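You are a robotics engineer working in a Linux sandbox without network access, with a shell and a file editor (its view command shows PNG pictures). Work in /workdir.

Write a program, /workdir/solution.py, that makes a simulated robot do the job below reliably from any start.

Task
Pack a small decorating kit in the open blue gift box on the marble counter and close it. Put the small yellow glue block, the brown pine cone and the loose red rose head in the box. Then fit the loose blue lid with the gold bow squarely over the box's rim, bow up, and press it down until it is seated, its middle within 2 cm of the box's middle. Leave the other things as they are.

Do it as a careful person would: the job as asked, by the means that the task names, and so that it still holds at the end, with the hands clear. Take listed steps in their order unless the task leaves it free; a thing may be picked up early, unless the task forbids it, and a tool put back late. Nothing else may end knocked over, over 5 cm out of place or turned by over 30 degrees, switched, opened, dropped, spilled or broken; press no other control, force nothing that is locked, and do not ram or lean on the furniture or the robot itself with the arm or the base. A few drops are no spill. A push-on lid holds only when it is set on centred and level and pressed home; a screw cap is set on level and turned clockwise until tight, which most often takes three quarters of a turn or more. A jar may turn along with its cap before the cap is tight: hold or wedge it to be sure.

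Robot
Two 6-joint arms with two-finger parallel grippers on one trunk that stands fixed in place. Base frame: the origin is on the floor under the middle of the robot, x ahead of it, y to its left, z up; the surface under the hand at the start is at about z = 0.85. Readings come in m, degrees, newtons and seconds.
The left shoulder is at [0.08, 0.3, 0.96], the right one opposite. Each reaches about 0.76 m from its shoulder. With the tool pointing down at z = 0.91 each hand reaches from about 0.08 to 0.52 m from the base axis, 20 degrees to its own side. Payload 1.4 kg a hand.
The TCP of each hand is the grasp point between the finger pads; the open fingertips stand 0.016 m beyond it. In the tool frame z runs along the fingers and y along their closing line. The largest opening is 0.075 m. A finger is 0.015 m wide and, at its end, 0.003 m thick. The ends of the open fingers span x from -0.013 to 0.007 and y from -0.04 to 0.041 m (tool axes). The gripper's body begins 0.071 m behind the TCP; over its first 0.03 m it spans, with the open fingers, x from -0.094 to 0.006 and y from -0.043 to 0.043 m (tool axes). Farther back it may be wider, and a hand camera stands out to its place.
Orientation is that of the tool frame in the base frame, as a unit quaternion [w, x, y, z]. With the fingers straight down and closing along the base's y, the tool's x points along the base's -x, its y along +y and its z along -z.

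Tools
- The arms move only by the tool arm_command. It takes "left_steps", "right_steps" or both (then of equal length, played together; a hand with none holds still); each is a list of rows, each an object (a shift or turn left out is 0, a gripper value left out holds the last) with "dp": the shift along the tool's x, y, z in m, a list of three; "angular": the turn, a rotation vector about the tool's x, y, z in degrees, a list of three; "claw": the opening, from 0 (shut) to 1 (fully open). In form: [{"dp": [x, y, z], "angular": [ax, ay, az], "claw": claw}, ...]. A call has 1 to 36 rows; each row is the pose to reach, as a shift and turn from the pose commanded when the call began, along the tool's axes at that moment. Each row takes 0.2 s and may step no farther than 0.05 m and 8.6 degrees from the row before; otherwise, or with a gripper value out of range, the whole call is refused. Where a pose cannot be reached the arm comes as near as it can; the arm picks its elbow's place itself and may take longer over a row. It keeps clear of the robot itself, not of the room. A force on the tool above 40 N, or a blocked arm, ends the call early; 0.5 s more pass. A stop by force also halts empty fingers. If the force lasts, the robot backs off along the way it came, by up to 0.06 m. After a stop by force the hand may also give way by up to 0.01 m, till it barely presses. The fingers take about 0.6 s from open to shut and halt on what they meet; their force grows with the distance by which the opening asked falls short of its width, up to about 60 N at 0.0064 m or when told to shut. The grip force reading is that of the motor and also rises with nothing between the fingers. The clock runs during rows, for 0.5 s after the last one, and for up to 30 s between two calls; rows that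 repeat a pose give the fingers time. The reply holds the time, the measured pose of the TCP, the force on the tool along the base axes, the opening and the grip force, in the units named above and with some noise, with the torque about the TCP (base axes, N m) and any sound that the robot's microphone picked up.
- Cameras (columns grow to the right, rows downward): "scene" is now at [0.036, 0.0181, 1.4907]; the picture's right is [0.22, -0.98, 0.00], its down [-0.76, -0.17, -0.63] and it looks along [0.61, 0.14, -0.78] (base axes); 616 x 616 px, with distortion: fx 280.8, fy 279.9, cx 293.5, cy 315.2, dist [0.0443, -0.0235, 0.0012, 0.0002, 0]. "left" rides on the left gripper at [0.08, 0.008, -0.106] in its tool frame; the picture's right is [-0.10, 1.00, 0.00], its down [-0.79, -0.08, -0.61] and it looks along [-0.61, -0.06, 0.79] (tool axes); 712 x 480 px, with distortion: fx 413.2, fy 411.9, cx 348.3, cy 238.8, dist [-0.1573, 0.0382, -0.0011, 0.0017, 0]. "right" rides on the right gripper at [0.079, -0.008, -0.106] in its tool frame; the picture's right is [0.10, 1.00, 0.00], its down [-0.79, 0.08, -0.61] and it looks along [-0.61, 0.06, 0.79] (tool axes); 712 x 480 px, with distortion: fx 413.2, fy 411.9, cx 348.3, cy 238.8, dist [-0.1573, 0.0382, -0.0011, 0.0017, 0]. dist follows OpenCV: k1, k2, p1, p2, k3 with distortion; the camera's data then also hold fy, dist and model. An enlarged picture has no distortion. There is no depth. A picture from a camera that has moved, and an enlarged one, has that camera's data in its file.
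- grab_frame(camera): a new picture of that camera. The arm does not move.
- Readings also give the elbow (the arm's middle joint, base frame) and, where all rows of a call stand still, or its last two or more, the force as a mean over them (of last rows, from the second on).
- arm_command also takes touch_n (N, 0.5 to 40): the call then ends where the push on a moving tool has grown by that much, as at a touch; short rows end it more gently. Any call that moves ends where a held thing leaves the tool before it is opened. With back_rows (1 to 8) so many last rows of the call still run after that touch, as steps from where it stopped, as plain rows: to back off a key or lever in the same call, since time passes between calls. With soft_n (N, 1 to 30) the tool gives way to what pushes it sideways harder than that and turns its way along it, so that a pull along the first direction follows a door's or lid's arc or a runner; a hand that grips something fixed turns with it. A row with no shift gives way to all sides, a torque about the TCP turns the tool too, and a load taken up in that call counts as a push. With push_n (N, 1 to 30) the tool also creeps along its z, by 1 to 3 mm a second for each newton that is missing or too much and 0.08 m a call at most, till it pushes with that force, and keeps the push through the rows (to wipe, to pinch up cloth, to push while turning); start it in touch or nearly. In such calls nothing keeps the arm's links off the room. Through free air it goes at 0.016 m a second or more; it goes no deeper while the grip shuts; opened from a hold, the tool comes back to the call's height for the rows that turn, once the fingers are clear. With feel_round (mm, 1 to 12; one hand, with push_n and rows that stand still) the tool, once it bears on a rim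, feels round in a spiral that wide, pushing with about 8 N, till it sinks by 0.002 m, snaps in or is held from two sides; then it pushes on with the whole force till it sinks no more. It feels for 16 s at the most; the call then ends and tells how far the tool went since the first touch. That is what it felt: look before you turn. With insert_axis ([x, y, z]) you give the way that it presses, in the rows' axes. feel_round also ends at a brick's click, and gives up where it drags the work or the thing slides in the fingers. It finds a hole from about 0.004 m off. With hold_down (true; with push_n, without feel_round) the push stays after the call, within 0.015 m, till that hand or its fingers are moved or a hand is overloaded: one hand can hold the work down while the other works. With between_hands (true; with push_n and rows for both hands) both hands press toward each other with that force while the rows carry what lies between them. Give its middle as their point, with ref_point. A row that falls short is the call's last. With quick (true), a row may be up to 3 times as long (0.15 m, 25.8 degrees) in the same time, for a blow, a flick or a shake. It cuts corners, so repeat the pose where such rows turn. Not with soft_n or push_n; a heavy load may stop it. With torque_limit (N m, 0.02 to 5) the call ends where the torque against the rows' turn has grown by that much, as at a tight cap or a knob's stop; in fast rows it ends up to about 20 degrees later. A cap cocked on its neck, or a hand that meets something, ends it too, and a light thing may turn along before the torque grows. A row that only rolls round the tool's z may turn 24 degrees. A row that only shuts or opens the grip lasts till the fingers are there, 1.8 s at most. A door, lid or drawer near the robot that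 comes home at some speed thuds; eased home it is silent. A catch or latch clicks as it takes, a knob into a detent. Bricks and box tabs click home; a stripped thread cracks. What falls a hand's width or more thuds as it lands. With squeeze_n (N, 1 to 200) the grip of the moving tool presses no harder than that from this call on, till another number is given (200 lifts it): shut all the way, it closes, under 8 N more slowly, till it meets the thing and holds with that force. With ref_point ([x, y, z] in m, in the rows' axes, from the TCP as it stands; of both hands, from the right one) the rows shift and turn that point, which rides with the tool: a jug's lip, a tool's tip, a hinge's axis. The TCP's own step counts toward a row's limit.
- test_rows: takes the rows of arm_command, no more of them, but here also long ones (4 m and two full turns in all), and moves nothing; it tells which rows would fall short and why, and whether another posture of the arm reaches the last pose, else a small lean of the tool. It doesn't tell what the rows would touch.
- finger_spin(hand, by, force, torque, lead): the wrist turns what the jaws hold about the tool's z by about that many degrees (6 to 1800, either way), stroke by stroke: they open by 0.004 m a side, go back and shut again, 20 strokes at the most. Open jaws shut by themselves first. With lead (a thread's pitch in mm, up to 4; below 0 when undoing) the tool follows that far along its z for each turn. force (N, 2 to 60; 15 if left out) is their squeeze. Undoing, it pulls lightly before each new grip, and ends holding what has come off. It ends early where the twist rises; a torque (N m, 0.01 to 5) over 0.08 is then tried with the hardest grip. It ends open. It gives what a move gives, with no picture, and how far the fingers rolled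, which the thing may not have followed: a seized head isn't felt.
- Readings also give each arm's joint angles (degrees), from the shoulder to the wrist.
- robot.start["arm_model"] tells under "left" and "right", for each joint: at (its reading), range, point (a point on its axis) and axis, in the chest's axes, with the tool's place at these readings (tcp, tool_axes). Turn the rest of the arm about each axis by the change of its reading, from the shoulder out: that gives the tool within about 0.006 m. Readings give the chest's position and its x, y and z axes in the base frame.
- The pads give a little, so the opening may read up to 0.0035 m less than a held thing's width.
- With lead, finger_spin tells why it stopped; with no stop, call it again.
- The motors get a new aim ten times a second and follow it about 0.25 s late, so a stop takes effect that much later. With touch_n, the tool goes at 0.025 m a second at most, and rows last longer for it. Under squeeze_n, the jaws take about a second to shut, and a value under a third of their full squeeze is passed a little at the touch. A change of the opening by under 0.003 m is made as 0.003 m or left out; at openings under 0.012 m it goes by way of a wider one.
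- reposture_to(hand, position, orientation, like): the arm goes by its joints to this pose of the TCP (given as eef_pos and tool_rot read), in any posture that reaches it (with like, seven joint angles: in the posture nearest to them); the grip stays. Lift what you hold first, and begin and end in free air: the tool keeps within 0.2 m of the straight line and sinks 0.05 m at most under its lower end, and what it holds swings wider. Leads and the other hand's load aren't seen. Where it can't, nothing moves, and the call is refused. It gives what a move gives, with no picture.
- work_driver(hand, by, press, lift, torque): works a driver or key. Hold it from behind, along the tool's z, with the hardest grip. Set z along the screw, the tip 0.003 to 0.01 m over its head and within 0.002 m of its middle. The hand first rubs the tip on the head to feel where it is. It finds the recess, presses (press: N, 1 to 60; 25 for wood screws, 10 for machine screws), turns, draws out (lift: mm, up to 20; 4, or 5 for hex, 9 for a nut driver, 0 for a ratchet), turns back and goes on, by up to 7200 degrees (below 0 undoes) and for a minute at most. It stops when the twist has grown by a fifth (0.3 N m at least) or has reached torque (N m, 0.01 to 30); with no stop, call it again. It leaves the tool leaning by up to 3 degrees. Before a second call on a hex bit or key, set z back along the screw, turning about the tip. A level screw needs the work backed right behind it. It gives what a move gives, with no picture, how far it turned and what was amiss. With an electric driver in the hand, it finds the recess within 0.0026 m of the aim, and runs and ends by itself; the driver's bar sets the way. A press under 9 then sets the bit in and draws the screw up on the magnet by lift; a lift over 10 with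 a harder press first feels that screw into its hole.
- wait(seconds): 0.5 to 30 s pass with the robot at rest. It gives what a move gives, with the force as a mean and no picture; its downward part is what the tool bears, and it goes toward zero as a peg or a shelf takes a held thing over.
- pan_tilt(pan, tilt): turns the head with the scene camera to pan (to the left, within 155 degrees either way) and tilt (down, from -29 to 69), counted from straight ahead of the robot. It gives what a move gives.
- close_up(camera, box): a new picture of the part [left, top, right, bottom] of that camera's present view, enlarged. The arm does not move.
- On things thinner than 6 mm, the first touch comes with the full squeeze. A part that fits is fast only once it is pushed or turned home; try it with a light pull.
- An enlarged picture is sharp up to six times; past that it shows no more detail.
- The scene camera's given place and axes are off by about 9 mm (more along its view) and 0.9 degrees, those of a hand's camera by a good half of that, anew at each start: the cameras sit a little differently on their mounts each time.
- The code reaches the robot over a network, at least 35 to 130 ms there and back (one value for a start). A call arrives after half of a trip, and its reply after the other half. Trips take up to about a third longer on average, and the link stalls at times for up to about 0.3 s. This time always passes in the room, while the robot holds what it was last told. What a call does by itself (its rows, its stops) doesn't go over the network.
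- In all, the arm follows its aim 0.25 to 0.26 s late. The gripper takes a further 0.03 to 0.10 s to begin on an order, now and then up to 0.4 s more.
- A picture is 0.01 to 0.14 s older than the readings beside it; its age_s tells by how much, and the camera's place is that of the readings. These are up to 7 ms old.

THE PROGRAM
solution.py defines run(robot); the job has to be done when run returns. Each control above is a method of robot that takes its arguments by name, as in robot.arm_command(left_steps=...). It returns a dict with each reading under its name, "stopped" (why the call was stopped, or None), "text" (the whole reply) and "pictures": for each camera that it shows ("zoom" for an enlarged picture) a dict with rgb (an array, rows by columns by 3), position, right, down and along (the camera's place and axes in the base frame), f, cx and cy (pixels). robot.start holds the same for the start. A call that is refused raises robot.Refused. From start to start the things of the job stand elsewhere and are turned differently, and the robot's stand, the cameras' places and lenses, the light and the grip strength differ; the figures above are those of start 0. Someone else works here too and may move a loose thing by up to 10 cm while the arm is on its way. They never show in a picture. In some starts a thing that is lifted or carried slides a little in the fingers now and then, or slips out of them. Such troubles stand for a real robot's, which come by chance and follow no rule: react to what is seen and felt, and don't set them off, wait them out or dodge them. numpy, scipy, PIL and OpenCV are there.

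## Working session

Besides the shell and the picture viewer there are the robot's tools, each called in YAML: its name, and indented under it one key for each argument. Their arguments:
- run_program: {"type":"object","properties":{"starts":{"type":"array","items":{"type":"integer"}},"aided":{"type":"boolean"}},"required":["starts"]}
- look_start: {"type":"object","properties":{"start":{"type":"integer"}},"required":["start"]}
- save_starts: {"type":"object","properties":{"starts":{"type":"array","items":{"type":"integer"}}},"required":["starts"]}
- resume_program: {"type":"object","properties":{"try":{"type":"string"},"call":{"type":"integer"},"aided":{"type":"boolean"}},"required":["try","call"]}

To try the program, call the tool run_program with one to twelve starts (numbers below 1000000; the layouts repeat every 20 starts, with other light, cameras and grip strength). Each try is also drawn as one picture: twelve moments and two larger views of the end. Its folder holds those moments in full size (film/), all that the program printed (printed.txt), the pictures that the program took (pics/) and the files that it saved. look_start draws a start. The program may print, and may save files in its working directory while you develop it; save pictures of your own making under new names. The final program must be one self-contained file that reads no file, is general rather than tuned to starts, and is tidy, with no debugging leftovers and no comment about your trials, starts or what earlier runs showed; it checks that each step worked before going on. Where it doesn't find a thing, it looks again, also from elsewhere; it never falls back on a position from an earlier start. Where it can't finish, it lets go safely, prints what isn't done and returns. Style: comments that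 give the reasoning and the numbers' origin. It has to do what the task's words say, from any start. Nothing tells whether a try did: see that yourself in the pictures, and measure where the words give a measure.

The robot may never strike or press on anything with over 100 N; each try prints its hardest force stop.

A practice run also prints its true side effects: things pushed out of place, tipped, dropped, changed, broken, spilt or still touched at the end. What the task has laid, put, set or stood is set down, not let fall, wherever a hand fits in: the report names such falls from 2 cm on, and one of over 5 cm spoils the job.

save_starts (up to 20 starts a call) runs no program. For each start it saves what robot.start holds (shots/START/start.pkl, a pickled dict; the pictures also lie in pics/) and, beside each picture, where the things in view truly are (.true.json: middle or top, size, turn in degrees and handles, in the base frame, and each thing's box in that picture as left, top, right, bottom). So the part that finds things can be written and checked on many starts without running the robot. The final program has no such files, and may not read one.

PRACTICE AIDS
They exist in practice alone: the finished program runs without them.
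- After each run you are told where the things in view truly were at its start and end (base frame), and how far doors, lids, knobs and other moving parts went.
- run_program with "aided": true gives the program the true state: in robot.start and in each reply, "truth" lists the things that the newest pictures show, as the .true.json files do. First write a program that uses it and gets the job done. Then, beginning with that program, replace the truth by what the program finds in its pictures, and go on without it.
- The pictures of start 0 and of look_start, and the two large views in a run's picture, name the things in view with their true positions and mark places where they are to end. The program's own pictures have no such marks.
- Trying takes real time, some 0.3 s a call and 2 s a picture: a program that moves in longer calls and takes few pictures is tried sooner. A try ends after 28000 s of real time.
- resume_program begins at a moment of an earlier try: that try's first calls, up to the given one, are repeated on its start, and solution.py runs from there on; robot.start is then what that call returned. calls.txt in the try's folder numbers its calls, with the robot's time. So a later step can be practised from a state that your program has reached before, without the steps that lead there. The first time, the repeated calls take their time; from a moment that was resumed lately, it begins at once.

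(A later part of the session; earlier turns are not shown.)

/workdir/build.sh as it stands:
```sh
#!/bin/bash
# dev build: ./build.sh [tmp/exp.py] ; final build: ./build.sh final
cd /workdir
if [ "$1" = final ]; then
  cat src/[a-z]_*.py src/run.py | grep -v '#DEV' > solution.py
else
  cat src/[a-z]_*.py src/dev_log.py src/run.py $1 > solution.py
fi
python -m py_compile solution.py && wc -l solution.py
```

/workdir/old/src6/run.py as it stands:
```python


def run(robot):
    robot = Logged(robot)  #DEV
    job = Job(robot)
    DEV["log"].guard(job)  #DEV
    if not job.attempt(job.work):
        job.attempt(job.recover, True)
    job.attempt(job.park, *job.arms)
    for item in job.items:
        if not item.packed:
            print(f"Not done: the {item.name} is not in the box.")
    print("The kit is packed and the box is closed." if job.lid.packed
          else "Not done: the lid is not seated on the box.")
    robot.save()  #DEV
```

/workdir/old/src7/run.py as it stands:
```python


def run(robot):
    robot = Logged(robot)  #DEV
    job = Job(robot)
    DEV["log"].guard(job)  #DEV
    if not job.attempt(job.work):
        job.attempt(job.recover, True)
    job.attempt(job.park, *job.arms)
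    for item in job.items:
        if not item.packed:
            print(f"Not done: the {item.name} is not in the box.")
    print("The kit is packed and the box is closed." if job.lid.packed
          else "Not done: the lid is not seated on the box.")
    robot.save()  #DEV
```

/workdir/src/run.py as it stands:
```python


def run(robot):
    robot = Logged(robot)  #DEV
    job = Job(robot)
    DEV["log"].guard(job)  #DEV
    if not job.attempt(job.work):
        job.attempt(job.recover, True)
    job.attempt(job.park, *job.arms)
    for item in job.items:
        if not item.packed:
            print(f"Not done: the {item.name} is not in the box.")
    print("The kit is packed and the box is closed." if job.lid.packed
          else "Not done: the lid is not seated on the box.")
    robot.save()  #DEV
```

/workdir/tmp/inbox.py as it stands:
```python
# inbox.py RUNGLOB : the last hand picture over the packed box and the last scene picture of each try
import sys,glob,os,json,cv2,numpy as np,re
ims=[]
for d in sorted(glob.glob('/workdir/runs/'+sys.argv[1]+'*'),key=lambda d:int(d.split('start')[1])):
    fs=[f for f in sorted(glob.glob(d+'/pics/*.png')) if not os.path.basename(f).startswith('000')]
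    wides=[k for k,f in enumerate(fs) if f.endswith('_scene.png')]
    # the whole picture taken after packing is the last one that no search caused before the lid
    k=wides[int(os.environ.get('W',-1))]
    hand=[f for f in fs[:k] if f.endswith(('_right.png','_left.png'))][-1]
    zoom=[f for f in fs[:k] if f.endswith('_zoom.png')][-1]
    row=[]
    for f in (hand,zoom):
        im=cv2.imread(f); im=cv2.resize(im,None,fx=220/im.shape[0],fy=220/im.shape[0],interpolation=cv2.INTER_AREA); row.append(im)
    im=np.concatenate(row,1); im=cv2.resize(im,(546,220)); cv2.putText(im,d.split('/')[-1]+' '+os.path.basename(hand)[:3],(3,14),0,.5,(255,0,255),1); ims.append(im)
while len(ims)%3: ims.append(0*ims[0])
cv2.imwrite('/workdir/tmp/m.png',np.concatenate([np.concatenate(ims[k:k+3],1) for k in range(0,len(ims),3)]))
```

```bash
cd /workdir && for d in runs/043_*; do echo $d; awk '/second check/{f=1} f&&/saw|TRUE|MOVED/{print} /  err/{f=0}' $d/log.txt | sed 's/miss.*//; s/(\[.*est-true/est-true/' | cut -c1-130; awk '/PICK rose/{f=1} f&&/  width|felt/{print} /DROP rose/{f=0}' $d/log.txt; done; grep -B12 -A3 "MISHAP" runs/043_start77/log.txt | cut -c1-170
```

```text
runs/043_start65
[ 43 sz]   saw glue block [543.6  37.4 981.3] 93.6 moved [ 0.  -0.5 -0.1] 
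[ 43 sz]     TRUE glue block est-true [1.6 2.7 0.1]
[ 81 sz]   saw pine cone [528.3  12.8 984.7] 16.2 moved [-0. -0. -0.] 
[ 81 sz]   saw pine cone [528.3  12.3 984.6] 16.1 moved [ 0.  -0.5 -0.1] 
[ 81 sz]     TRUE pine cone est-true [3.2 3.5 3.3]
[159 sz]   saw rose head [543.4   4.6 985.1] 66.2 moved [ 1.  -0.4  0.1] 
[159 sz]     TRUE rose head est-true [3.7 7.6 2.8]
[121 sz]   width 35.2 1.1 (0.035, 0.6)
[124 sz]   felt 1.1
[148 sz]   width 36.5 0.6 (0.036, 0.8)
[151 sz]   felt 0.9
runs/043_start75
[ 44 sz]   saw glue block [637.6 -39.1 986.7] -79.0 moved [-0.8  2.2 -0.8] 
[ 44 sz]     TRUE glue block est-true [-6.6  7.4  0.2]
[ 79 sz]   saw pine cone [630.4 -79.7 993. ] -23.6 moved [-0.1 -0.5  0. ] 
[ 79 sz]     TRUE pine cone est-true [-4.1  5.9  2.8]
[117 sz]   saw rose head [599.1 -75.7 993. ] 14.5 moved [-0.  0. -0.] 
[117 sz]   saw rose head [599.  -75.2 993.1] 14.5 moved [-0.1  0.5  0.1] 
[117 sz]     TRUE rose head est-true [1.2 4.9 2.9]
[106 sz]   width 28.2 2.2 (0.0282, 1.8)
[109 sz]   felt 2.2
runs/043_start77
[ 43 sz]   saw glue block [685.3 -70.  983.4] 2.4 moved [-0.  0.  0.] 
[ 43 sz]     TRUE glue block est-true [1.  6.1 0.5]
[ 78 sz]   saw pine cone [630.2 -24.3 984.9] -31.9 moved [-0.4  0.6  1. ] 
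[ 78 sz]     TRUE pine cone est-true [9.  4.5 2.4]
[115 sz]   saw rose head [602.1 -31.5 991.6] 33.8 moved [-0.2 -0.  -0.1] 
[115 sz]   saw rose head [602.  -31.3 991.6] 33.9 moved [-0.2  0.2  0.1] 
[115 sz]     TRUE rose head est-true [3.5 5.3 1.4]
[104 sz]   width 35.1 1.2 (0.0351, 1.2)
[107 sz]   felt 1.0
runs/043_start79
[ 43 sz]   saw glue block [557.1 -29.7 984.2] 111.6 moved [0.1 0.  0.4] 
[ 43 sz]     TRUE glue block est-true [-5.7 -5.3  0.9]
[ 79 sz]   saw pine cone [542.1 -74.4 975.6] -28.7 moved [-0.  0. -0.] 
[ 79 sz]     TRUE pine cone est-true [-2.1 -4.3  1.6]
[117 sz]   saw rose head [509.9 -30.1 987.4] 126.7 moved [0.3 0.2 0.1] 
[117 sz]     TRUE rose head est-true [-8.2 -2.4  2.1]
[106 sz]   width 35.0 0.4 (0.0353, 1.3)
[109 sz]   felt 0.6
[182 sz]   match gift box Box 0.11 0.34 0.72 [ 0.  -4.3]
[182 sz]   fit gift box 0.71 39
[182 sz]   saw gift box [645.8 -42.2 850. ] 4.6 moved [-0.   0.1  0. ] miss [ 0.2 -0.7  3.2  0.2 -0.2 -1.6]
[182 sz]   fit lid 0.84 78
[182 sz]   saw lid [642.2 -39.5 969.7] 98.0 moved [-1.8  3.7  1.8] miss [ 0.3 -0.  -0.   0.   0.  -0.1]
[182 sz]   rel [-3.5  2.7 48.7  0.   0.4  3.4] TRUE [ 0.   2.  47.5] 3.0 1
[184 r]   tip -4
[185 sz]   match gift box Box 0.015 0.33 0.69 [ 0.  -4.3]
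[185 sz]   match gift box Box 0.11 0.33 0.69 [ 0.  -4.3]
[185 sz]   fit gift box 0.78 46
[185 sz]   saw gift box [645.7 -42.2 850. ] 4.7 moved [-0.   0.1  0. ] miss [ 0.4 -0.8  3.   0.  -0.  -1.4]
[185 sz]   fit lid 0.35 33
[185 sz] MISHAP the lid is not seen in the hand
[188 sz] FIT costs [1766.8    0.   777.9 3074.9]
[190 r]   tip -2
[191 sz]   match gift box Box 0.015 0.41 0.7 [ 0.  -4.3]
```

```bash
cd /workdir && ./build.sh final && cp solution.py tmp/final3.py && diff solution.py tmp/final2.py; awk 'length>105' solution.py | wc -l
```

```text
1905 solution.py
1677,1681d1676
<     def check_load(self, arm, item):
<         """Makes sure that an item is still held; a kept opening would not show its loss."""
<         if not (self.check(arm, item) or arm.feels()):
<             raise Trouble(f"the {item.name} is no longer in the fingers")
< 
1684c1679
<         self.check_load(arm, item)
---
>         self.check(arm, item)
1692d1686
<         self.check_load(arm, item)
0
```

run_program:
  starts: [81,82,84,85,86,87,88,89,90,91]

```text
start 81: the program ran to its end; ended at 446 s after 214 calls; force stops 0; side effects: none; picture: runs/044_start81/film.png
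truly, at the start (base frame, m): glue block middle [0.42, -0.129, 0.861], turned -20.0 degrees; gift box middle [0.467, -0.007, 0.898], turned -175.0 degrees; pine cone middle [0.63, -0.172, 0.878], turned -174.0 degrees; rose head middle [0.51, -0.176, 0.867], turned -89.0 degrees; box lid middle [0.491, 0.21, 0.876], turned 47.0 degrees; fern bunch middle [0.57, -0.582, 0.894], turned -90.0 degrees; fallen leaf middle [0.689, 0.057, 0.852], turned -90.0 degrees; fallen leaf middle [0.741, -0.059, 0.852], turned 60.0 degrees; fallen leaf middle [0.74, 0.035, 0.852], turned -40.0 degrees
truly, at the end (base frame, m): gift box middle [0.484, -0.012, 0.898], turned -172.0 degrees; box lid middle [0.483, -0.011, 0.947], turned -82.0 degrees; rose petal middle [0.416, -0.613, 0.851], turned 110.0 degrees; fern bunch middle [0.57, -0.582, 0.894], turned -90.0 degrees; dye pail middle [0.529, -0.737, 0.925], turned -90.0 degrees; rose petal middle [0.672, 0.453, 0.852], turned -100.0 degrees
truly, parts that move: blue tape dispenser roll turns from 0 (shut) to 360 (open) degrees: -0 at the start, -0 to -0 on the way, -0 at the end; blue small tape dispenser roll turns from 0 (shut) to 360 (open) degrees: -0 at the start, -0 to -0 on the way, -0 at the end
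Mishap: the right arm stopped in row 5 (right hand): the held thing left the tool.
The kit is packed and the box is closed.

start 82: the program ran to its end; ended at 340 s after 168 calls; force stops 0; side effects: none; picture: runs/044_start82/film.png
truly, at the start (base frame, m): glue block middle [0.559, -0.182, 0.861], turned 152.0 degrees; gift box middle [0.485, 0.016, 0.898], turned -100.0 degrees; pine cone middle [0.623, -0.073, 0.878], turned -19.0 degrees; rose head middle [0.486, -0.205, 0.867], turned -35.0 degrees; box lid middle [0.594, 0.344, 0.876], turned 147.0 degrees; fern bunch middle [0.57, -0.532, 0.894], turned -90.0 degrees; rose petal middle [0.672, 0.503, 0.852], turned -100.0 degrees; fallen leaf middle [0.689, 0.107, 0.852], turned -90.0 degrees; fallen leaf middle [0.74, 0.085, 0.852], turned -40.0 degrees; dye pail middle [0.529, -0.687, 0.925], turned -90.0 degrees
truly, at the end (base frame, m): gift box middle [0.493, 0.012, 0.898], turned -101.0 degrees; box lid middle [0.493, 0.011, 0.947], turned 169.0 degrees; rose petal middle [0.416, -0.563, 0.851], turned 110.0 degrees; fern bunch middle [0.57, -0.532, 0.894], turned -90.0 degrees; dye pail middle [0.529, -0.687, 0.925], turned -90.0 degrees; bouquet in orange paper middle [0.126, -0.812, 1.093], turned -90.0 degrees; rose petal middle [0.672, 0.503, 0.852], turned -100.0 degrees
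truly, parts that move: blue tape dispenser roll turns from 0 (shut) to 360 (open) degrees: -0 at the start, -0 to -0 on the way, -0 at the end; blue small tape dispenser roll turns from 0 (shut) to 360 (open) degrees: -0 at the start, -0 to -0 on the way, -0 at the end
The kit is packed and the box is closed.

start 84: the program ran to its end; ended at 373 s after 174 calls; force stops 0; side effects: none; picture: runs/044_start84/film.png
truly, at the start (base frame, m): glue block middle [0.418, -0.082, 0.861], turned -52.0 degrees; gift box middle [0.482, 0.073, 0.898], turned 36.0 degrees; pine cone middle [0.539, -0.125, 0.878], turned 107.0 degrees; rose head middle [0.607, -0.204, 0.867], turned 18.0 degrees; box lid middle [0.48, 0.363, 0.876], turned -116.0 degrees; fern bunch middle [0.57, -0.532, 0.894], turned -90.0 degrees; rose petal middle [0.672, 0.503, 0.852], turned -100.0 degrees; fallen leaf middle [0.689, 0.107, 0.852], turned -90.0 degrees
truly, at the end (base frame, m): gift box middle [0.49, 0.071, 0.898], turned 36.0 degrees; box lid middle [0.49, 0.07, 0.947], turned 126.0 degrees; rose petal middle [0.416, -0.563, 0.851], turned 110.0 degrees; fern bunch middle [0.57, -0.532, 0.894], turned -90.0 degrees; dye pail middle [0.529, -0.687, 0.925], turned -90.0 degrees; bouquet in orange paper middle [0.126, -0.812, 1.093], turned -90.0 degrees; rose petal middle [0.672, 0.503, 0.852], turned -100.0 degrees
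truly, parts that move: blue tape dispenser roll turns from 0 (shut) to 360 (open) degrees: -0 at the start, -0 to -0 on the way, -0 at the end; blue small tape dispenser roll turns from 0 (shut) to 360 (open) degrees: -0 at the start, -0 to -0 on the way, -0 at the end
Mishap: the right arm stopped in row 11 (right hand): the held thing left the tool.
The kit is packed and the box is closed.

start 85: the program ran to its end; ended at 396 s after 186 calls; force stops 0; side effects: none; picture: runs/044_start85/film.png
truly, at the start (base frame, m): glue block middle [0.372, -0.147, 0.861], turned 164.0 degrees; gift box middle [0.55, 0.035, 0.898], turned -8.0 degrees; pine cone middle [0.554, -0.168, 0.878], turned -7.0 degrees; rose head middle [0.465, -0.1, 0.867], turned 134.0 degrees; box lid middle [0.469, 0.336, 0.876], turned 87.0 degrees; fern bunch middle [0.52, -0.532, 0.894], turned -90.0 degrees; rose petal middle [0.622, 0.503, 0.852], turned -100.0 degrees; fallen leaf middle [0.691, -0.009, 0.852], turned 60.0 degrees
truly, at the end (base frame, m): gift box middle [0.61, -0.02, 0.898], turned -8.0 degrees; box lid middle [0.61, -0.019, 0.947], turned -8.0 degrees; rose petal middle [0.366, -0.563, 0.851], turned 110.0 degrees; fern bunch middle [0.52, -0.532, 0.894], turned -90.0 degrees; dye pail middle [0.479, -0.687, 0.925], turned -90.0 degrees; rose petal middle [0.622, 0.503, 0.852], turned -100.0 degrees
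truly, parts that move: blue small tape dispenser roll turns from 0 (shut) to 360 (open) degrees: -0 at the start, -0 to -0 on the way, -0 at the end; blue tape dispenser roll turns from 0 (shut) to 360 (open) degrees: -0 at the start, -0 to -0 on the way, -0 at the end
The kit is packed and the box is closed.

start 86: the program ran to its end; ended at 455 s after 220 calls; force stops 0; side effects: none; picture: runs/044_start86/film.png
truly, at the start (base frame, m): glue block middle [0.54, -0.125, 0.861], turned -68.0 degrees; gift box middle [0.457, 0.101, 0.898], turned -119.0 degrees; pine cone middle [0.58, -0.192, 0.878], turned -79.0 degrees; rose head middle [0.397, -0.078, 0.867], turned -38.0 degrees; box lid middle [0.568, 0.289, 0.876], turned 176.0 degrees; fern bunch middle [0.52, -0.532, 0.894], turned -90.0 degrees; fallen leaf middle [0.639, 0.107, 0.852], turned -90.0 degrees; fallen leaf middle [0.69, 0.085, 0.852], turned -40.0 degrees; tape dispenser middle [0.804, 0.278, 0.893], turned -86.0 degrees; fallen leaf middle [0.691, -0.009, 0.852], turned 60.0 degrees; blue tape dispenser roll middle [0.806, 0.255, 0.921], turned to -0.0 degrees (shut 0.0, open 360.0); rose petal middle [0.763, 0.066, 0.851], turned -30.0 degrees
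truly, at the end (base frame, m): gift box middle [0.439, 0.162, 0.898], turned -118.0 degrees; box lid middle [0.44, 0.162, 0.947], turned 151.0 degrees; rose petal middle [0.366, -0.563, 0.851], turned 110.0 degrees; fern bunch middle [0.52, -0.532, 0.894], turned -90.0 degrees; dye pail middle [0.479, -0.687, 0.925], turned -90.0 degrees; rose petal middle [0.622, 0.503, 0.852], turned -100.0 degrees
truly, parts that move: blue tape dispenser roll turns from 0 (shut) to 360 (open) degrees: -0 at the start, -0 to -0 on the way, -0 at the end; blue small tape dispenser roll turns from 0 (shut) to 360 (open) degrees: -0 at the start, -0 to -0 on the way, -0 at the end
Mishap: the right arm stopped in row 9 (right hand): the held thing left the tool.
Mishap: the right arm stopped in row 3 (right hand): the held thing left the tool.
The kit is packed and the box is closed.

start 87: the program ran to its end; ended at 503 s after 253 calls; force stops 0; side effects: none; picture: runs/044_start87/film.png
truly, at the start (base frame, m): glue block middle [0.426, -0.257, 0.861], turned 108.0 degrees; gift box middle [0.513, 0.001, 0.898], turned -15.0 degrees; pine cone middle [0.463, -0.16, 0.878], turned 138.0 degrees; rose head middle [0.559, -0.213, 0.867], turned -25.0 degrees; box lid middle [0.607, 0.201, 0.876], turned -98.0 degrees; fallen leaf middle [0.689, 0.057, 0.852], turned -90.0 degrees; fern bunch middle [0.57, -0.582, 0.894], turned -90.0 degrees; fallen leaf middle [0.74, 0.035, 0.852], turned -40.0 degrees
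truly, at the end (base frame, m): gift box middle [0.523, -0.002, 0.898], turned -15.0 degrees; box lid middle [0.522, -0.001, 0.947], turned -15.0 degrees; rose petal middle [0.416, -0.613, 0.851], turned 110.0 degrees; fern bunch middle [0.57, -0.582, 0.894], turned -90.0 degrees; dye pail middle [0.529, -0.737, 0.925], turned -90.0 degrees; rose petal middle [0.672, 0.453, 0.852], turned -100.0 degrees
truly, parts that move: blue tape dispenser roll turns from 0 (shut) to 360 (open) degrees: -0 at the start, -0 to -0 on the way, -0 at the end; blue small tape dispenser roll turns from 0 (shut) to 360 (open) degrees: -0 at the start, -0 to -0 on the way, -0 at the end
Mishap: the pine cone has moved.
Mishap: the rose head is no longer in the fingers.
Mishap: the lid does not go onto the box as it is held.
Mishap: the lid does not go onto the box as it is held.
Mishap: the lid does not go onto the box as it is held.
The kit is packed and the box is closed.

start 88: the program ran to its end; ended at 454 s after 220 calls; force stops 0; side effects: none; picture: runs/044_start88/film.png
truly, at the start (base frame, m): glue block middle [0.369, 0.007, 0.861], turned -39.0 degrees; gift box middle [0.581, 0.001, 0.898], turned 94.0 degrees; pine cone middle [0.605, -0.156, 0.878], turned -53.0 degrees; rose head middle [0.514, -0.202, 0.867], turned 159.0 degrees; box lid middle [0.488, 0.329, 0.876], turned 161.0 degrees; fern bunch middle [0.52, -0.532, 0.894], turned -90.0 degrees; rose petal middle [0.622, 0.503, 0.852], turned -100.0 degrees; fallen leaf middle [0.639, 0.107, 0.852], turned -90.0 degrees; fallen leaf middle [0.69, 0.085, 0.852], turned -40.0 degrees; tape dispenser middle [0.804, 0.278, 0.893], turned -86.0 degrees; blue tape dispenser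 roll middle [0.806, 0.255, 0.921], turned to -0.0 degrees (shut 0.0, open 360.0); rose petal middle [0.763, 0.066, 0.851], turned -30.0 degrees
truly, at the end (base frame, m): gift box middle [0.593, 0.007, 0.898], turned 94.0 degrees; box lid middle [0.593, 0.006, 0.947], turned 4.0 degrees; rose petal middle [0.366, -0.563, 0.851], turned 110.0 degrees; fern bunch middle [0.52, -0.532, 0.894], turned -90.0 degrees; dye pail middle [0.479, -0.687, 0.925], turned -90.0 degrees; rose petal middle [0.622, 0.503, 0.852], turned -100.0 degrees
truly, parts that move: blue tape dispenser roll turns from 0 (shut) to 360 (open) degrees: -0 at the start, -0 to -0 on the way, -0 at the end; blue small tape dispenser roll turns from 0 (shut) to 360 (open) degrees: -0 at the start, -0 to -0 on the way, -0 at the end
Mishap: the lid is not seen in the hand.
Mishap: the lid is not seen in the hand.
Mishap: the lid is not seen in the hand.
The kit is packed and the box is closed.

start 89: the program ran to its end; ended at 439 s after 208 calls; force stops 0; side effects: none; picture: runs/044_start89/film.png
truly, at the start (base frame, m): glue block middle [0.504, -0.216, 0.861], turned -85.0 degrees; gift box middle [0.554, -0.068, 0.898], turned -84.0 degrees; pine cone middle [0.589, -0.219, 0.878], turned -135.0 degrees; rose head middle [0.427, -0.156, 0.867], turned -157.0 degrees; box lid middle [0.474, 0.282, 0.876], turned 65.0 degrees; fern bunch middle [0.52, -0.582, 0.894], turned -90.0 degrees; fallen leaf middle [0.691, -0.059, 0.852], turned 60.0 degrees; fallen leaf middle [0.639, 0.057, 0.852], turned -90.0 degrees; fallen leaf middle [0.69, 0.035, 0.852], turned -40.0 degrees
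truly, at the end (base frame, m): gift box middle [0.565, -0.072, 0.898], turned -85.0 degrees; box lid middle [0.564, -0.072, 0.947], turned -85.0 degrees; rose petal middle [0.366, -0.613, 0.851], turned 110.0 degrees; fern bunch middle [0.52, -0.582, 0.894], turned -90.0 degrees; dye pail middle [0.479, -0.737, 0.925], turned -90.0 degrees; rose petal middle [0.622, 0.453, 0.852], turned -100.0 degrees
truly, parts that move: blue small tape dispenser roll turns from 0 (shut) to 360 (open) degrees: -0 at the start, -0 to -0 on the way, -0 at the end; blue tape dispenser roll turns from 0 (shut) to 360 (open) degrees: -0 at the start, -0 to -0 on the way, -0 at the end
Mishap: the glue block is not seen where it was.
The kit is packed and the box is closed.

start 90: the program ran to its end; ended at 379 s after 192 calls; force stops 0; side effects: none; picture: runs/044_start90/film.png
truly, at the start (base frame, m): glue block middle [0.423, -0.195, 0.861], turned -144.0 degrees; gift box middle [0.502, -0.032, 0.898], turned 140.0 degrees; pine cone middle [0.534, -0.184, 0.878], turned 37.0 degrees; rose head middle [0.479, -0.261, 0.867], turned -89.0 degrees; box lid middle [0.583, 0.167, 0.876], turned -78.0 degrees; fern bunch middle [0.57, -0.582, 0.894], turned -90.0 degrees; fallen leaf middle [0.689, 0.057, 0.852], turned -90.0 degrees; fallen leaf middle [0.741, -0.059, 0.852], turned 60.0 degrees; fallen leaf middle [0.74, 0.035, 0.852], turned -40.0 degrees
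truly, at the end (base frame, m): gift box middle [0.517, -0.032, 0.898], turned 140.0 degrees; box lid middle [0.518, -0.031, 0.947], turned -40.0 degrees; rose petal middle [0.416, -0.613, 0.851], turned 110.0 degrees; fern bunch middle [0.57, -0.582, 0.894], turned -90.0 degrees; dye pail middle [0.529, -0.737, 0.925], turned -90.0 degrees; rose petal middle [0.672, 0.453, 0.852], turned -100.0 degrees
truly, parts that move: blue tape dispenser roll turns from 0 (shut) to 360 (open) degrees: -0 at the start, -0 to -0 on the way, -0 at the end; blue small tape dispenser roll turns from 0 (shut) to 360 (open) degrees: -0 at the start, -0 to -0 on the way, -0 at the end
Mishap: the glue block has moved.
The kit is packed and the box is closed.

start 91: the program ran to its end; ended at 429 s after 199 calls; force stops 0; side effects: none; picture: runs/044_start91/film.png
truly, at the start (base frame, m): glue block middle [0.402, -0.074, 0.861], turned -170.0 degrees; gift box middle [0.446, 0.133, 0.898], turned 4.0 degrees; pine cone middle [0.502, -0.086, 0.878], turned -104.0 degrees; rose head middle [0.539, -0.183, 0.867], turned -168.0 degrees; box lid middle [0.425, 0.312, 0.876], turned 87.0 degrees; fern bunch middle [0.52, -0.532, 0.894], turned -90.0 degrees; fallen leaf middle [0.639, 0.107, 0.852], turned -90.0 degrees; fallen leaf middle [0.691, -0.009, 0.852], turned 60.0 degrees; fallen leaf middle [0.69, 0.085, 0.852], turned -40.0 degrees
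truly, at the end (base frame, m): gift box middle [0.448, 0.128, 0.898], turned 4.0 degrees; box lid middle [0.449, 0.128, 0.947], turned -176.0 degrees; rose petal middle [0.366, -0.563, 0.851], turned 110.0 degrees; fern bunch middle [0.52, -0.532, 0.894], turned -90.0 degrees; dye pail middle [0.479, -0.687, 0.925], turned -90.0 degrees; rose petal middle [0.622, 0.503, 0.852], turned -100.0 degrees; bouquet in orange paper middle [0.076, -0.812, 1.093], turned -90.0 degrees
truly, parts that move: blue tape dispenser roll turns from 0 (shut) to 360 (open) degrees: -0 at the start, -0 to -0 on the way, -0 at the end; blue small tape dispenser roll turns from 0 (shut) to 360 (open) degrees: -0 at the start, -0 to -0 on the way, -0 at the end
Mishap: the fingers missed the pine cone.
The kit is packed and the box is closed.
```

```bash
cd /workdir; python3 tmp/inbox.py 044; python3 - <<'E'
import cv2,glob,numpy as np,os
rows=[]
for s in (81,84,85,86):
    fs=sorted(glob.glob(f'/workdir/runs/044_start{s}/film/*.png'))
    print(s,[os.path.basename(f) for f in fs])
    row=[]
    for f in fs[1:12]:
        im=cv2.imread(f); h,w=im.shape[:2]
        c=im[int(.36*h):int(.68*h),int(.28*w):int(.68*w)]
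        c=cv2.resize(c,(180,144),interpolation=cv2.INTER_AREA); cv2.putText(c,f'{s} '+os.path.basename(f)[:-4],(3,12),0,.4,(255,0,255),1); row.append(c)
    rows.append(np.concatenate(row,1))
cv2.imwrite('/workdir/tmp/m2.png',np.concatenate(rows))
E
```

```text
81 ['00_0s.png', '01_13s.png', '02_63s.png', '03_87s.png', '04_113s.png', '05_152s.png', '06_185s.png', '07_237s.png', '08_278s.png', '09_347s.png', '10_391s.png', '11_446s.png']
84 ['00_0s.png', '01_13s.png', '02_61s.png', '03_74s.png', '04_96s.png', '05_117s.png', '06_162s.png', '07_188s.png', '08_239s.png', '09_269s.png', '10_320s.png', '11_373s.png']
85 ['00_0s.png', '01_13s.png', '02_48s.png', '03_81s.png', '04_105s.png', '05_141s.png', '06_160s.png', '07_195s.png', '08_259s.png', '09_305s.png', '10_341s.png', '11_396s.png']
86 ['00_0s.png', '01_13s.png', '02_67s.png', '03_89s.png', '04_111s.png', '05_151s.png', '06_183s.png', '07_230s.png', '08_287s.png', '09_347s.png', '10_406s.png', '11_455s.png']
```

View /workdir/tmp/m.png

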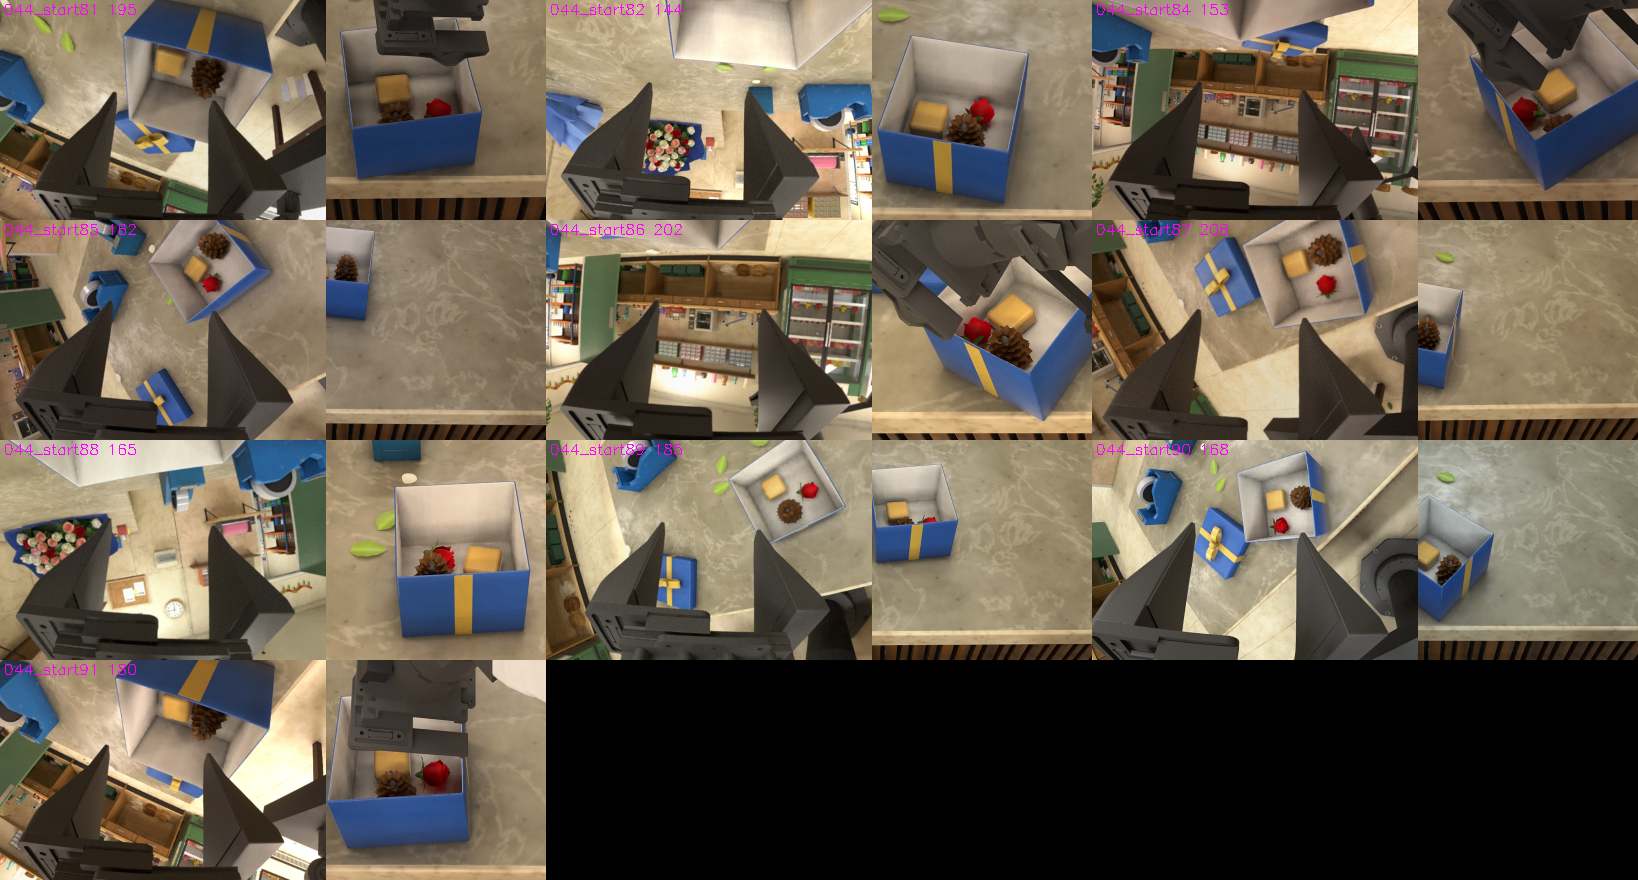

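View /workdir/tmp/m2.png

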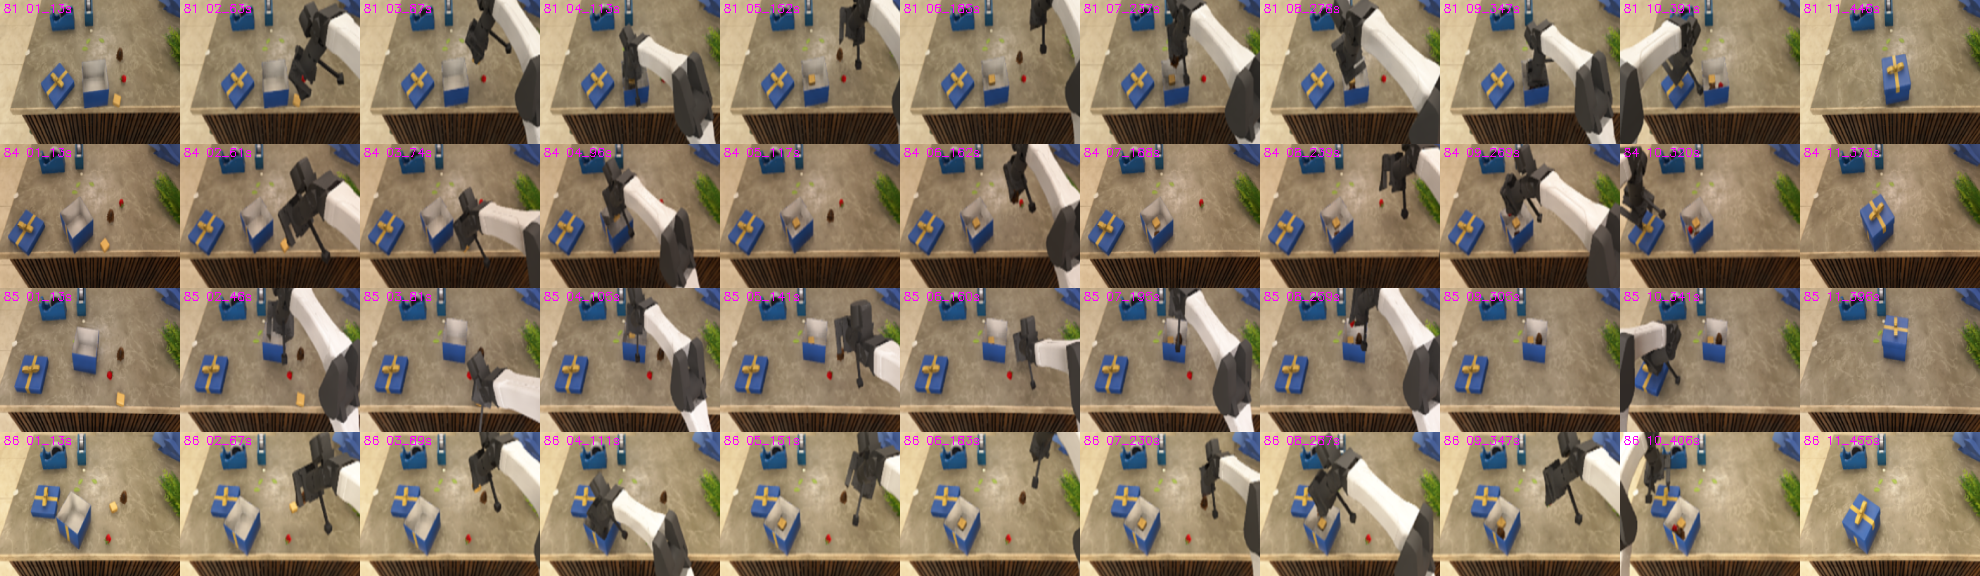

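run_program:
  starts: [92,93,94,95,96,97,98,99,100,101]

```text
start 92: the program ran to its end; ended at 438 s after 206 calls; force stops 0; side effects: none; picture: runs/045_start92/film.png
truly, at the start (base frame, m): glue block middle [0.583, -0.135, 0.861], turned -83.0 degrees; gift box middle [0.541, 0.027, 0.898], turned -57.0 degrees; pine cone middle [0.665, -0.242, 0.878], turned -101.0 degrees; rose head middle [0.599, -0.206, 0.867], turned 170.0 degrees; box lid middle [0.635, 0.279, 0.876], turned -54.0 degrees; fern bunch middle [0.62, -0.582, 0.894], turned -90.0 degrees; fallen leaf middle [0.739, 0.057, 0.852], turned -90.0 degrees
truly, at the end (base frame, m): gift box middle [0.542, 0.014, 0.898], turned -56.0 degrees; box lid middle [0.541, 0.014, 0.947], turned -57.0 degrees; rose petal middle [0.466, -0.613, 0.851], turned 110.0 degrees; fern bunch middle [0.62, -0.582, 0.894], turned -90.0 degrees; dye pail middle [0.579, -0.737, 0.925], turned -90.0 degrees; bouquet in orange paper middle [0.176, -0.862, 1.093], turned -90.0 degrees
truly, parts that move: blue small tape dispenser roll turns from 0 (shut) to 360 (open) degrees: -0 at the start, -0 to -0 on the way, -0 at the end; blue tape dispenser roll turns from 0 (shut) to 360 (open) degrees: -0 at the start, -0 to -0 on the way, -0 at the end
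Mishap: the glue block has moved.
Mishap: the glue block has moved.
Mishap: the glue block is not seen where it was.
The kit is packed and the box is closed.

start 93: the program ran to its end; ended at 355 s after 180 calls; force stops 0; side effects: none; picture: runs/045_start93/film.png
truly, at the start (base frame, m): glue block middle [0.457, -0.194, 0.861], turned 151.0 degrees; gift box middle [0.469, -0.033, 0.898], turned 51.0 degrees; pine cone middle [0.604, -0.141, 0.878], turned -140.0 degrees; rose head middle [0.626, -0.215, 0.867], turned -130.0 degrees; box lid middle [0.581, 0.172, 0.876], turned -28.0 degrees; fern bunch middle [0.57, -0.582, 0.894], turned -90.0 degrees; fallen leaf middle [0.689, 0.057, 0.852], turned -90.0 degrees; fallen leaf middle [0.741, -0.059, 0.852], turned 60.0 degrees; fallen leaf middle [0.74, 0.035, 0.852], turned -40.0 degrees
truly, at the end (base frame, m): gift box middle [0.479, -0.036, 0.898], turned 49.0 degrees; box lid middle [0.478, -0.035, 0.947], turned -41.0 degrees; rose petal middle [0.416, -0.613, 0.851], turned 110.0 degrees; fern bunch middle [0.57, -0.582, 0.894], turned -90.0 degrees; dye pail middle [0.529, -0.737, 0.925], turned -90.0 degrees; rose petal middle [0.672, 0.453, 0.852], turned -100.0 degrees
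truly, parts that move: blue tape dispenser roll turns from 0 (shut) to 360 (open) degrees: -0 at the start, -0 to -0 on the way, -0 at the end; blue small tape dispenser roll turns from 0 (shut) to 360 (open) degrees: -0 at the start, -0 to -0 on the way, -0 at the end
The kit is packed and the box is closed.

start 94: the program ran to its end; ended at 387 s after 184 calls; force stops 0; side effects: none; picture: runs/045_start94/film.png
truly, at the start (base frame, m): glue block middle [0.432, -0.177, 0.861], turned 156.0 degrees; gift box middle [0.558, -0.079, 0.898], turned 89.0 degrees; pine cone middle [0.546, -0.192, 0.878], turned 19.0 degrees; rose head middle [0.587, -0.261, 0.867], turned 99.0 degrees; box lid middle [0.477, 0.195, 0.876], turned 36.0 degrees; fern bunch middle [0.57, -0.632, 0.894], turned -90.0 degrees; fallen leaf middle [0.741, -0.109, 0.852], turned 60.0 degrees; fallen leaf middle [0.689, 0.007, 0.852], turned -90.0 degrees; fallen leaf middle [0.74, -0.015, 0.852], turned -40.0 degrees
truly, at the end (base frame, m): gift box middle [0.569, -0.074, 0.898], turned 89.0 degrees; box lid middle [0.568, -0.074, 0.947], turned -1.0 degrees; rose petal middle [0.416, -0.663, 0.851], turned 110.0 degrees; fern bunch middle [0.57, -0.632, 0.894], turned -90.0 degrees; dye pail middle [0.529, -0.787, 0.925], turned -90.0 degrees
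truly, parts that move: blue tape dispenser roll turns from 0 (shut) to 360 (open) degrees: -0 at the start, -0 to -0 on the way, -0 at the end; blue small tape dispenser roll turns from 0 (shut) to 360 (open) degrees: -0 at the start, -0 to -0 on the way, -0 at the end
The kit is packed and the box is closed.

start 95: the program ran to its end; ended at 456 s after 229 calls; force stops 0; side effects: none; picture: runs/045_start95/film.png
truly, at the start (base frame, m): glue block middle [0.475, -0.163, 0.861], turned 138.0 degrees; gift box middle [0.632, -0.056, 0.898], turned 0.0 degrees; pine cone middle [0.581, -0.2, 0.878], turned 54.0 degrees; rose head middle [0.449, -0.253, 0.867], turned -8.0 degrees; box lid middle [0.572, 0.167, 0.876], turned 129.0 degrees; fern bunch middle [0.57, -0.582, 0.894], turned -90.0 degrees; fallen leaf middle [0.689, 0.057, 0.852], turned -90.0 degrees; fallen leaf middle [0.74, 0.035, 0.852], turned -40.0 degrees
truly, at the end (base frame, m): gift box middle [0.644, -0.057, 0.898], turned 4.0 degrees; box lid middle [0.644, -0.058, 0.947], turned -175.0 degrees; rose petal middle [0.416, -0.613, 0.851], turned 110.0 degrees; fern bunch middle [0.57, -0.582, 0.894], turned -90.0 degrees; dye pail middle [0.529, -0.737, 0.925], turned -90.0 degrees; rose petal middle [0.672, 0.453, 0.852], turned -100.0 degrees
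truly, parts that move: blue small tape dispenser roll turns from 0 (shut) to 360 (open) degrees: -0 at the start, -0 to -0 on the way, -0 at the end; blue tape dispenser roll turns from 0 (shut) to 360 (open) degrees: -0 at the start, -0 to -0 on the way, -0 at the end
Mishap: the hand does not get down into the box.
Mishap: the right arm stopped in row 8 (right hand): the held thing left the tool.
Mishap: the left arm stopped in row 13 (left hand): the held thing left the tool.
The kit is packed and the box is closed.

start 96: the program ran to its end; ended at 368 s after 185 calls; force stops 0; side effects: none; picture: runs/045_start96/film.png
truly, at the start (base frame, m): glue block middle [0.554, -0.111, 0.861], turned -78.0 degrees; gift box middle [0.51, 0.019, 0.898], turned 179.0 degrees; pine cone middle [0.493, -0.182, 0.878], turned 147.0 degrees; rose head middle [0.61, -0.17, 0.867], turned -80.0 degrees; box lid middle [0.541, 0.351, 0.876], turned -179.0 degrees; fern bunch middle [0.57, -0.532, 0.894], turned -90.0 degrees; fallen leaf middle [0.689, 0.107, 0.852], turned -90.0 degrees; fallen leaf middle [0.74, 0.085, 0.852], turned -40.0 degrees; dye pail middle [0.529, -0.687, 0.925], turned -90.0 degrees
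truly, at the end (base frame, m): gift box middle [0.525, 0.002, 0.898], turned 180.0 degrees; box lid middle [0.525, 0.001, 0.947], turned 180.0 degrees; rose petal middle [0.416, -0.563, 0.851], turned 110.0 degrees; fern bunch middle [0.57, -0.532, 0.894], turned -90.0 degrees; dye pail middle [0.529, -0.687, 0.925], turned -90.0 degrees; bouquet in orange paper middle [0.126, -0.812, 1.093], turned -90.0 degrees; rose petal middle [0.672, 0.503, 0.852], turned -100.0 degrees
truly, parts that move: blue small tape dispenser roll turns from 0 (shut) to 360 (open) degrees: -0 at the start, -0 to -0 on the way, -0 at the end; blue tape dispenser roll turns from 0 (shut) to 360 (open) degrees: -0 at the start, -0 to -0 on the way, -0 at the end
The kit is packed and the box is closed.

start 97: the program ran to its end; ended at 434 s after 214 calls; force stops 0; side effects: none; picture: runs/045_start97/film.png
truly, at the start (base frame, m): glue block middle [0.504, -0.196, 0.861], turned 50.0 degrees; gift box middle [0.642, -0.047, 0.898], turned 94.0 degrees; pine cone middle [0.652, -0.165, 0.878], turned -126.0 degrees; rose head middle [0.617, -0.241, 0.867], turned 69.0 degrees; box lid middle [0.639, 0.144, 0.876], turned 166.0 degrees; fern bunch middle [0.62, -0.582, 0.894], turned -90.0 degrees; fallen leaf middle [0.739, 0.057, 0.852], turned -90.0 degrees
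truly, at the end (base frame, m): gift box middle [0.654, -0.041, 0.898], turned 94.0 degrees; box lid middle [0.653, -0.042, 0.947], turned -176.0 degrees; rose petal middle [0.466, -0.613, 0.851], turned 110.0 degrees; fern bunch middle [0.62, -0.582, 0.894], turned -90.0 degrees; dye pail middle [0.579, -0.737, 0.925], turned -90.0 degrees; bouquet in orange paper middle [0.176, -0.862, 1.093], turned -90.0 degrees
truly, parts that move: blue small tape dispenser roll turns from 0 (shut) to 360 (open) degrees: -0 at the start, -0 to -0 on the way, -0 at the end; blue tape dispenser roll turns from 0 (shut) to 360 (open) degrees: -0 at the start, -0 to -0 on the way, -0 at the end
Mishap: the hand does not get down into the box.
The kit is packed and the box is closed.

start 98: the program ran to its end; ended at 338 s after 166 calls; force stops 0; side effects: none; picture: runs/045_start98/film.png
truly, at the start (base frame, m): glue block middle [0.502, -0.232, 0.861], turned 32.0 degrees; gift box middle [0.479, -0.058, 0.898], turned 37.0 degrees; pine cone middle [0.652, -0.208, 0.878], turned -37.0 degrees; rose head middle [0.606, -0.301, 0.867], turned 131.0 degrees; box lid middle [0.482, 0.217, 0.876], turned 163.0 degrees; fern bunch middle [0.57, -0.632, 0.894], turned -90.0 degrees; fallen leaf middle [0.741, -0.109, 0.852], turned 60.0 degrees; fallen leaf middle [0.689, 0.007, 0.852], turned -90.0 degrees
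truly, at the end (base frame, m): gift box middle [0.484, -0.07, 0.898], turned 37.0 degrees; box lid middle [0.484, -0.071, 0.947], turned 127.0 degrees; rose petal middle [0.416, -0.663, 0.851], turned 110.0 degrees; fern bunch middle [0.57, -0.632, 0.894], turned -90.0 degrees; dye pail middle [0.529, -0.787, 0.925], turned -90.0 degrees; rose petal middle [0.672, 0.403, 0.852], turned -100.0 degrees
truly, parts that move: blue tape dispenser roll turns from 0 (shut) to 360 (open) degrees: -0 at the start, -0 to -0 on the way, -0 at the end; blue small tape dispenser roll turns from 0 (shut) to 360 (open) degrees: -0 at the start, -0 to -0 on the way, -0 at the end
The kit is packed and the box is closed.

start 99: the program ran to its end; ended at 382 s after 181 calls; force stops 0; side effects: none; picture: runs/045_start99/film.png
truly, at the start (base frame, m): glue block middle [0.453, -0.252, 0.861], turned 127.0 degrees; gift box middle [0.562, -0.037, 0.898], turned 23.0 degrees; pine cone middle [0.649, -0.171, 0.878], turned -87.0 degrees; rose head middle [0.585, -0.25, 0.867], turned 25.0 degrees; box lid middle [0.498, 0.21, 0.876], turned 5.0 degrees; fern bunch middle [0.57, -0.582, 0.894], turned -90.0 degrees; fallen leaf middle [0.689, 0.057, 0.852], turned -90.0 degrees; fallen leaf middle [0.741, -0.059, 0.852], turned 60.0 degrees; fallen leaf middle [0.74, 0.035, 0.852], turned -40.0 degrees
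truly, at the end (base frame, m): gift box middle [0.492, -0.088, 0.898], turned 23.0 degrees; box lid middle [0.491, -0.089, 0.947], turned -67.0 degrees; rose petal middle [0.416, -0.613, 0.851], turned 110.0 degrees; fern bunch middle [0.57, -0.582, 0.894], turned -90.0 degrees; dye pail middle [0.529, -0.737, 0.925], turned -90.0 degrees; rose petal middle [0.672, 0.453, 0.852], turned -100.0 degrees
truly, parts that move: blue tape dispenser roll turns from 0 (shut) to 360 (open) degrees: -0 at the start, -0 to -0 on the way, -0 at the end; blue small tape dispenser roll turns from 0 (shut) to 360 (open) degrees: -0 at the start, -0 to -0 on the way, -0 at the end
Mishap: the fingers missed the pine cone.
The kit is packed and the box is closed.

start 100: the program ran to its end; ended at 388 s after 180 calls; force stops 0; side effects: none; picture: runs/045_start100/film.png
truly, at the start (base frame, m): glue block middle [0.378, -0.189, 0.861], turned -106.0 degrees; gift box middle [0.434, 0.029, 0.898], turned -51.0 degrees; pine cone middle [0.533, -0.15, 0.878], turned 80.0 degrees; rose head middle [0.575, -0.233, 0.867], turned 114.0 degrees; box lid middle [0.483, 0.289, 0.876], turned 22.0 degrees; fern bunch middle [0.52, -0.582, 0.894], turned -90.0 degrees; fallen leaf middle [0.691, -0.059, 0.852], turned 60.0 degrees; fallen leaf middle [0.639, 0.057, 0.852], turned -90.0 degrees; fallen leaf middle [0.69, 0.035, 0.852], turned -40.0 degrees
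truly, at the end (base frame, m): gift box middle [0.443, 0.026, 0.898], turned -50.0 degrees; box lid middle [0.442, 0.026, 0.947], turned -50.0 degrees; rose petal middle [0.366, -0.613, 0.851], turned 110.0 degrees; fern bunch middle [0.52, -0.582, 0.894], turned -90.0 degrees; dye pail middle [0.479, -0.737, 0.925], turned -90.0 degrees; rose petal middle [0.622, 0.453, 0.852], turned -100.0 degrees
truly, parts that move: blue tape dispenser roll turns from 0 (shut) to 360 (open) degrees: -0 at the start, -0 to -0 on the way, -0 at the end; blue small tape dispenser roll turns from 0 (shut) to 360 (open) degrees: -0 at the start, -0 to -0 on the way, -0 at the end
The kit is packed and the box is closed.

start 101: the program ran to its end; ended at 379 s after 188 calls; force stops 0; side effects: none; picture: runs/045_start101/film.png
truly, at the start (base frame, m): glue block middle [0.42, -0.129, 0.861], turned -20.0 degrees; gift box middle [0.467, -0.007, 0.898], turned -175.0 degrees; pine cone middle [0.63, -0.172, 0.878], turned -174.0 degrees; rose head middle [0.51, -0.176, 0.867], turned -89.0 degrees; box lid middle [0.491, 0.21, 0.876], turned 47.0 degrees; fern bunch middle [0.57, -0.582, 0.894], turned -90.0 degrees; fallen leaf middle [0.689, 0.057, 0.852], turned -90.0 degrees; fallen leaf middle [0.741, -0.059, 0.852], turned 60.0 degrees; fallen leaf middle [0.74, 0.035, 0.852], turned -40.0 degrees
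truly, at the end (base frame, m): gift box middle [0.477, -0.012, 0.898], turned -174.0 degrees; box lid middle [0.476, -0.012, 0.947], turned -84.0 degrees; rose petal middle [0.416, -0.613, 0.851], turned 110.0 degrees; fern bunch middle [0.57, -0.582, 0.894], turned -90.0 degrees; dye pail middle [0.529, -0.737, 0.925], turned -90.0 degrees; rose petal middle [0.672, 0.453, 0.852], turned -100.0 degrees
truly, parts that move: blue tape dispenser roll turns from 0 (shut) to 360 (open) degrees: -0 at the start, -0 to -0 on the way, -0 at the end; blue small tape dispenser roll turns from 0 (shut) to 360 (open) degrees: -0 at the start, -0 to -0 on the way, -0 at the end
The kit is packed and the box is closed.
```

```bash
cd /workdir; python3 tmp/inbox.py 045; python3 - <<'E'
import cv2,glob,numpy as np,os
rows=[]
for s in (95,99):
    fs=sorted(glob.glob(f'/workdir/runs/045_start{s}/film/*.png'))
    row=[]
    for f in fs[1:12]:
        im=cv2.imread(f); h,w=im.shape[:2]
        c=im[int(.33*h):int(.65*h),int(.30*w):int(.70*w)]
        c=cv2.resize(c,(180,144),interpolation=cv2.INTER_AREA); cv2.putText(c,f'{s} '+os.path.basename(f)[3:-4],(3,12),0,.4,(255,0,255),1); row.append(c)
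    rows.append(np.concatenate(row,1))
# the last scene enlargement of every try of the final file
ends=[]
for d in sorted(glob.glob('/workdir/runs/04[45]_*'),key=lambda d:int(d.split('start')[1])):
    im=cv2.imread(sorted(glob.glob(d+'/film/*.png'))[-1]); h,w=im.shape[:2]
    c=cv2.resize(im[int(.36*h):int(.68*h),int(.30*w):int(.70*w)],(180,144),interpolation=cv2.INTER_AREA); cv2.putText(c,'end '+d.split('start')[1],(3,12),0,.4,(255,0,255),1); ends.append(c)
ends+= [0*ends[0]]*2
rows+=[np.concatenate(ends[:11],1),np.concatenate(ends[11:],1)]
cv2.imwrite('/workdir/tmp/m2.png',np.concatenate(rows))
E
cmp solution.py tmp/final3.py && cmp solution.py runs/045_start101/solution.py && echo same; grep -n "open(\"\|DEV\|truth\|pickle" solution.py
```

```text
same
```

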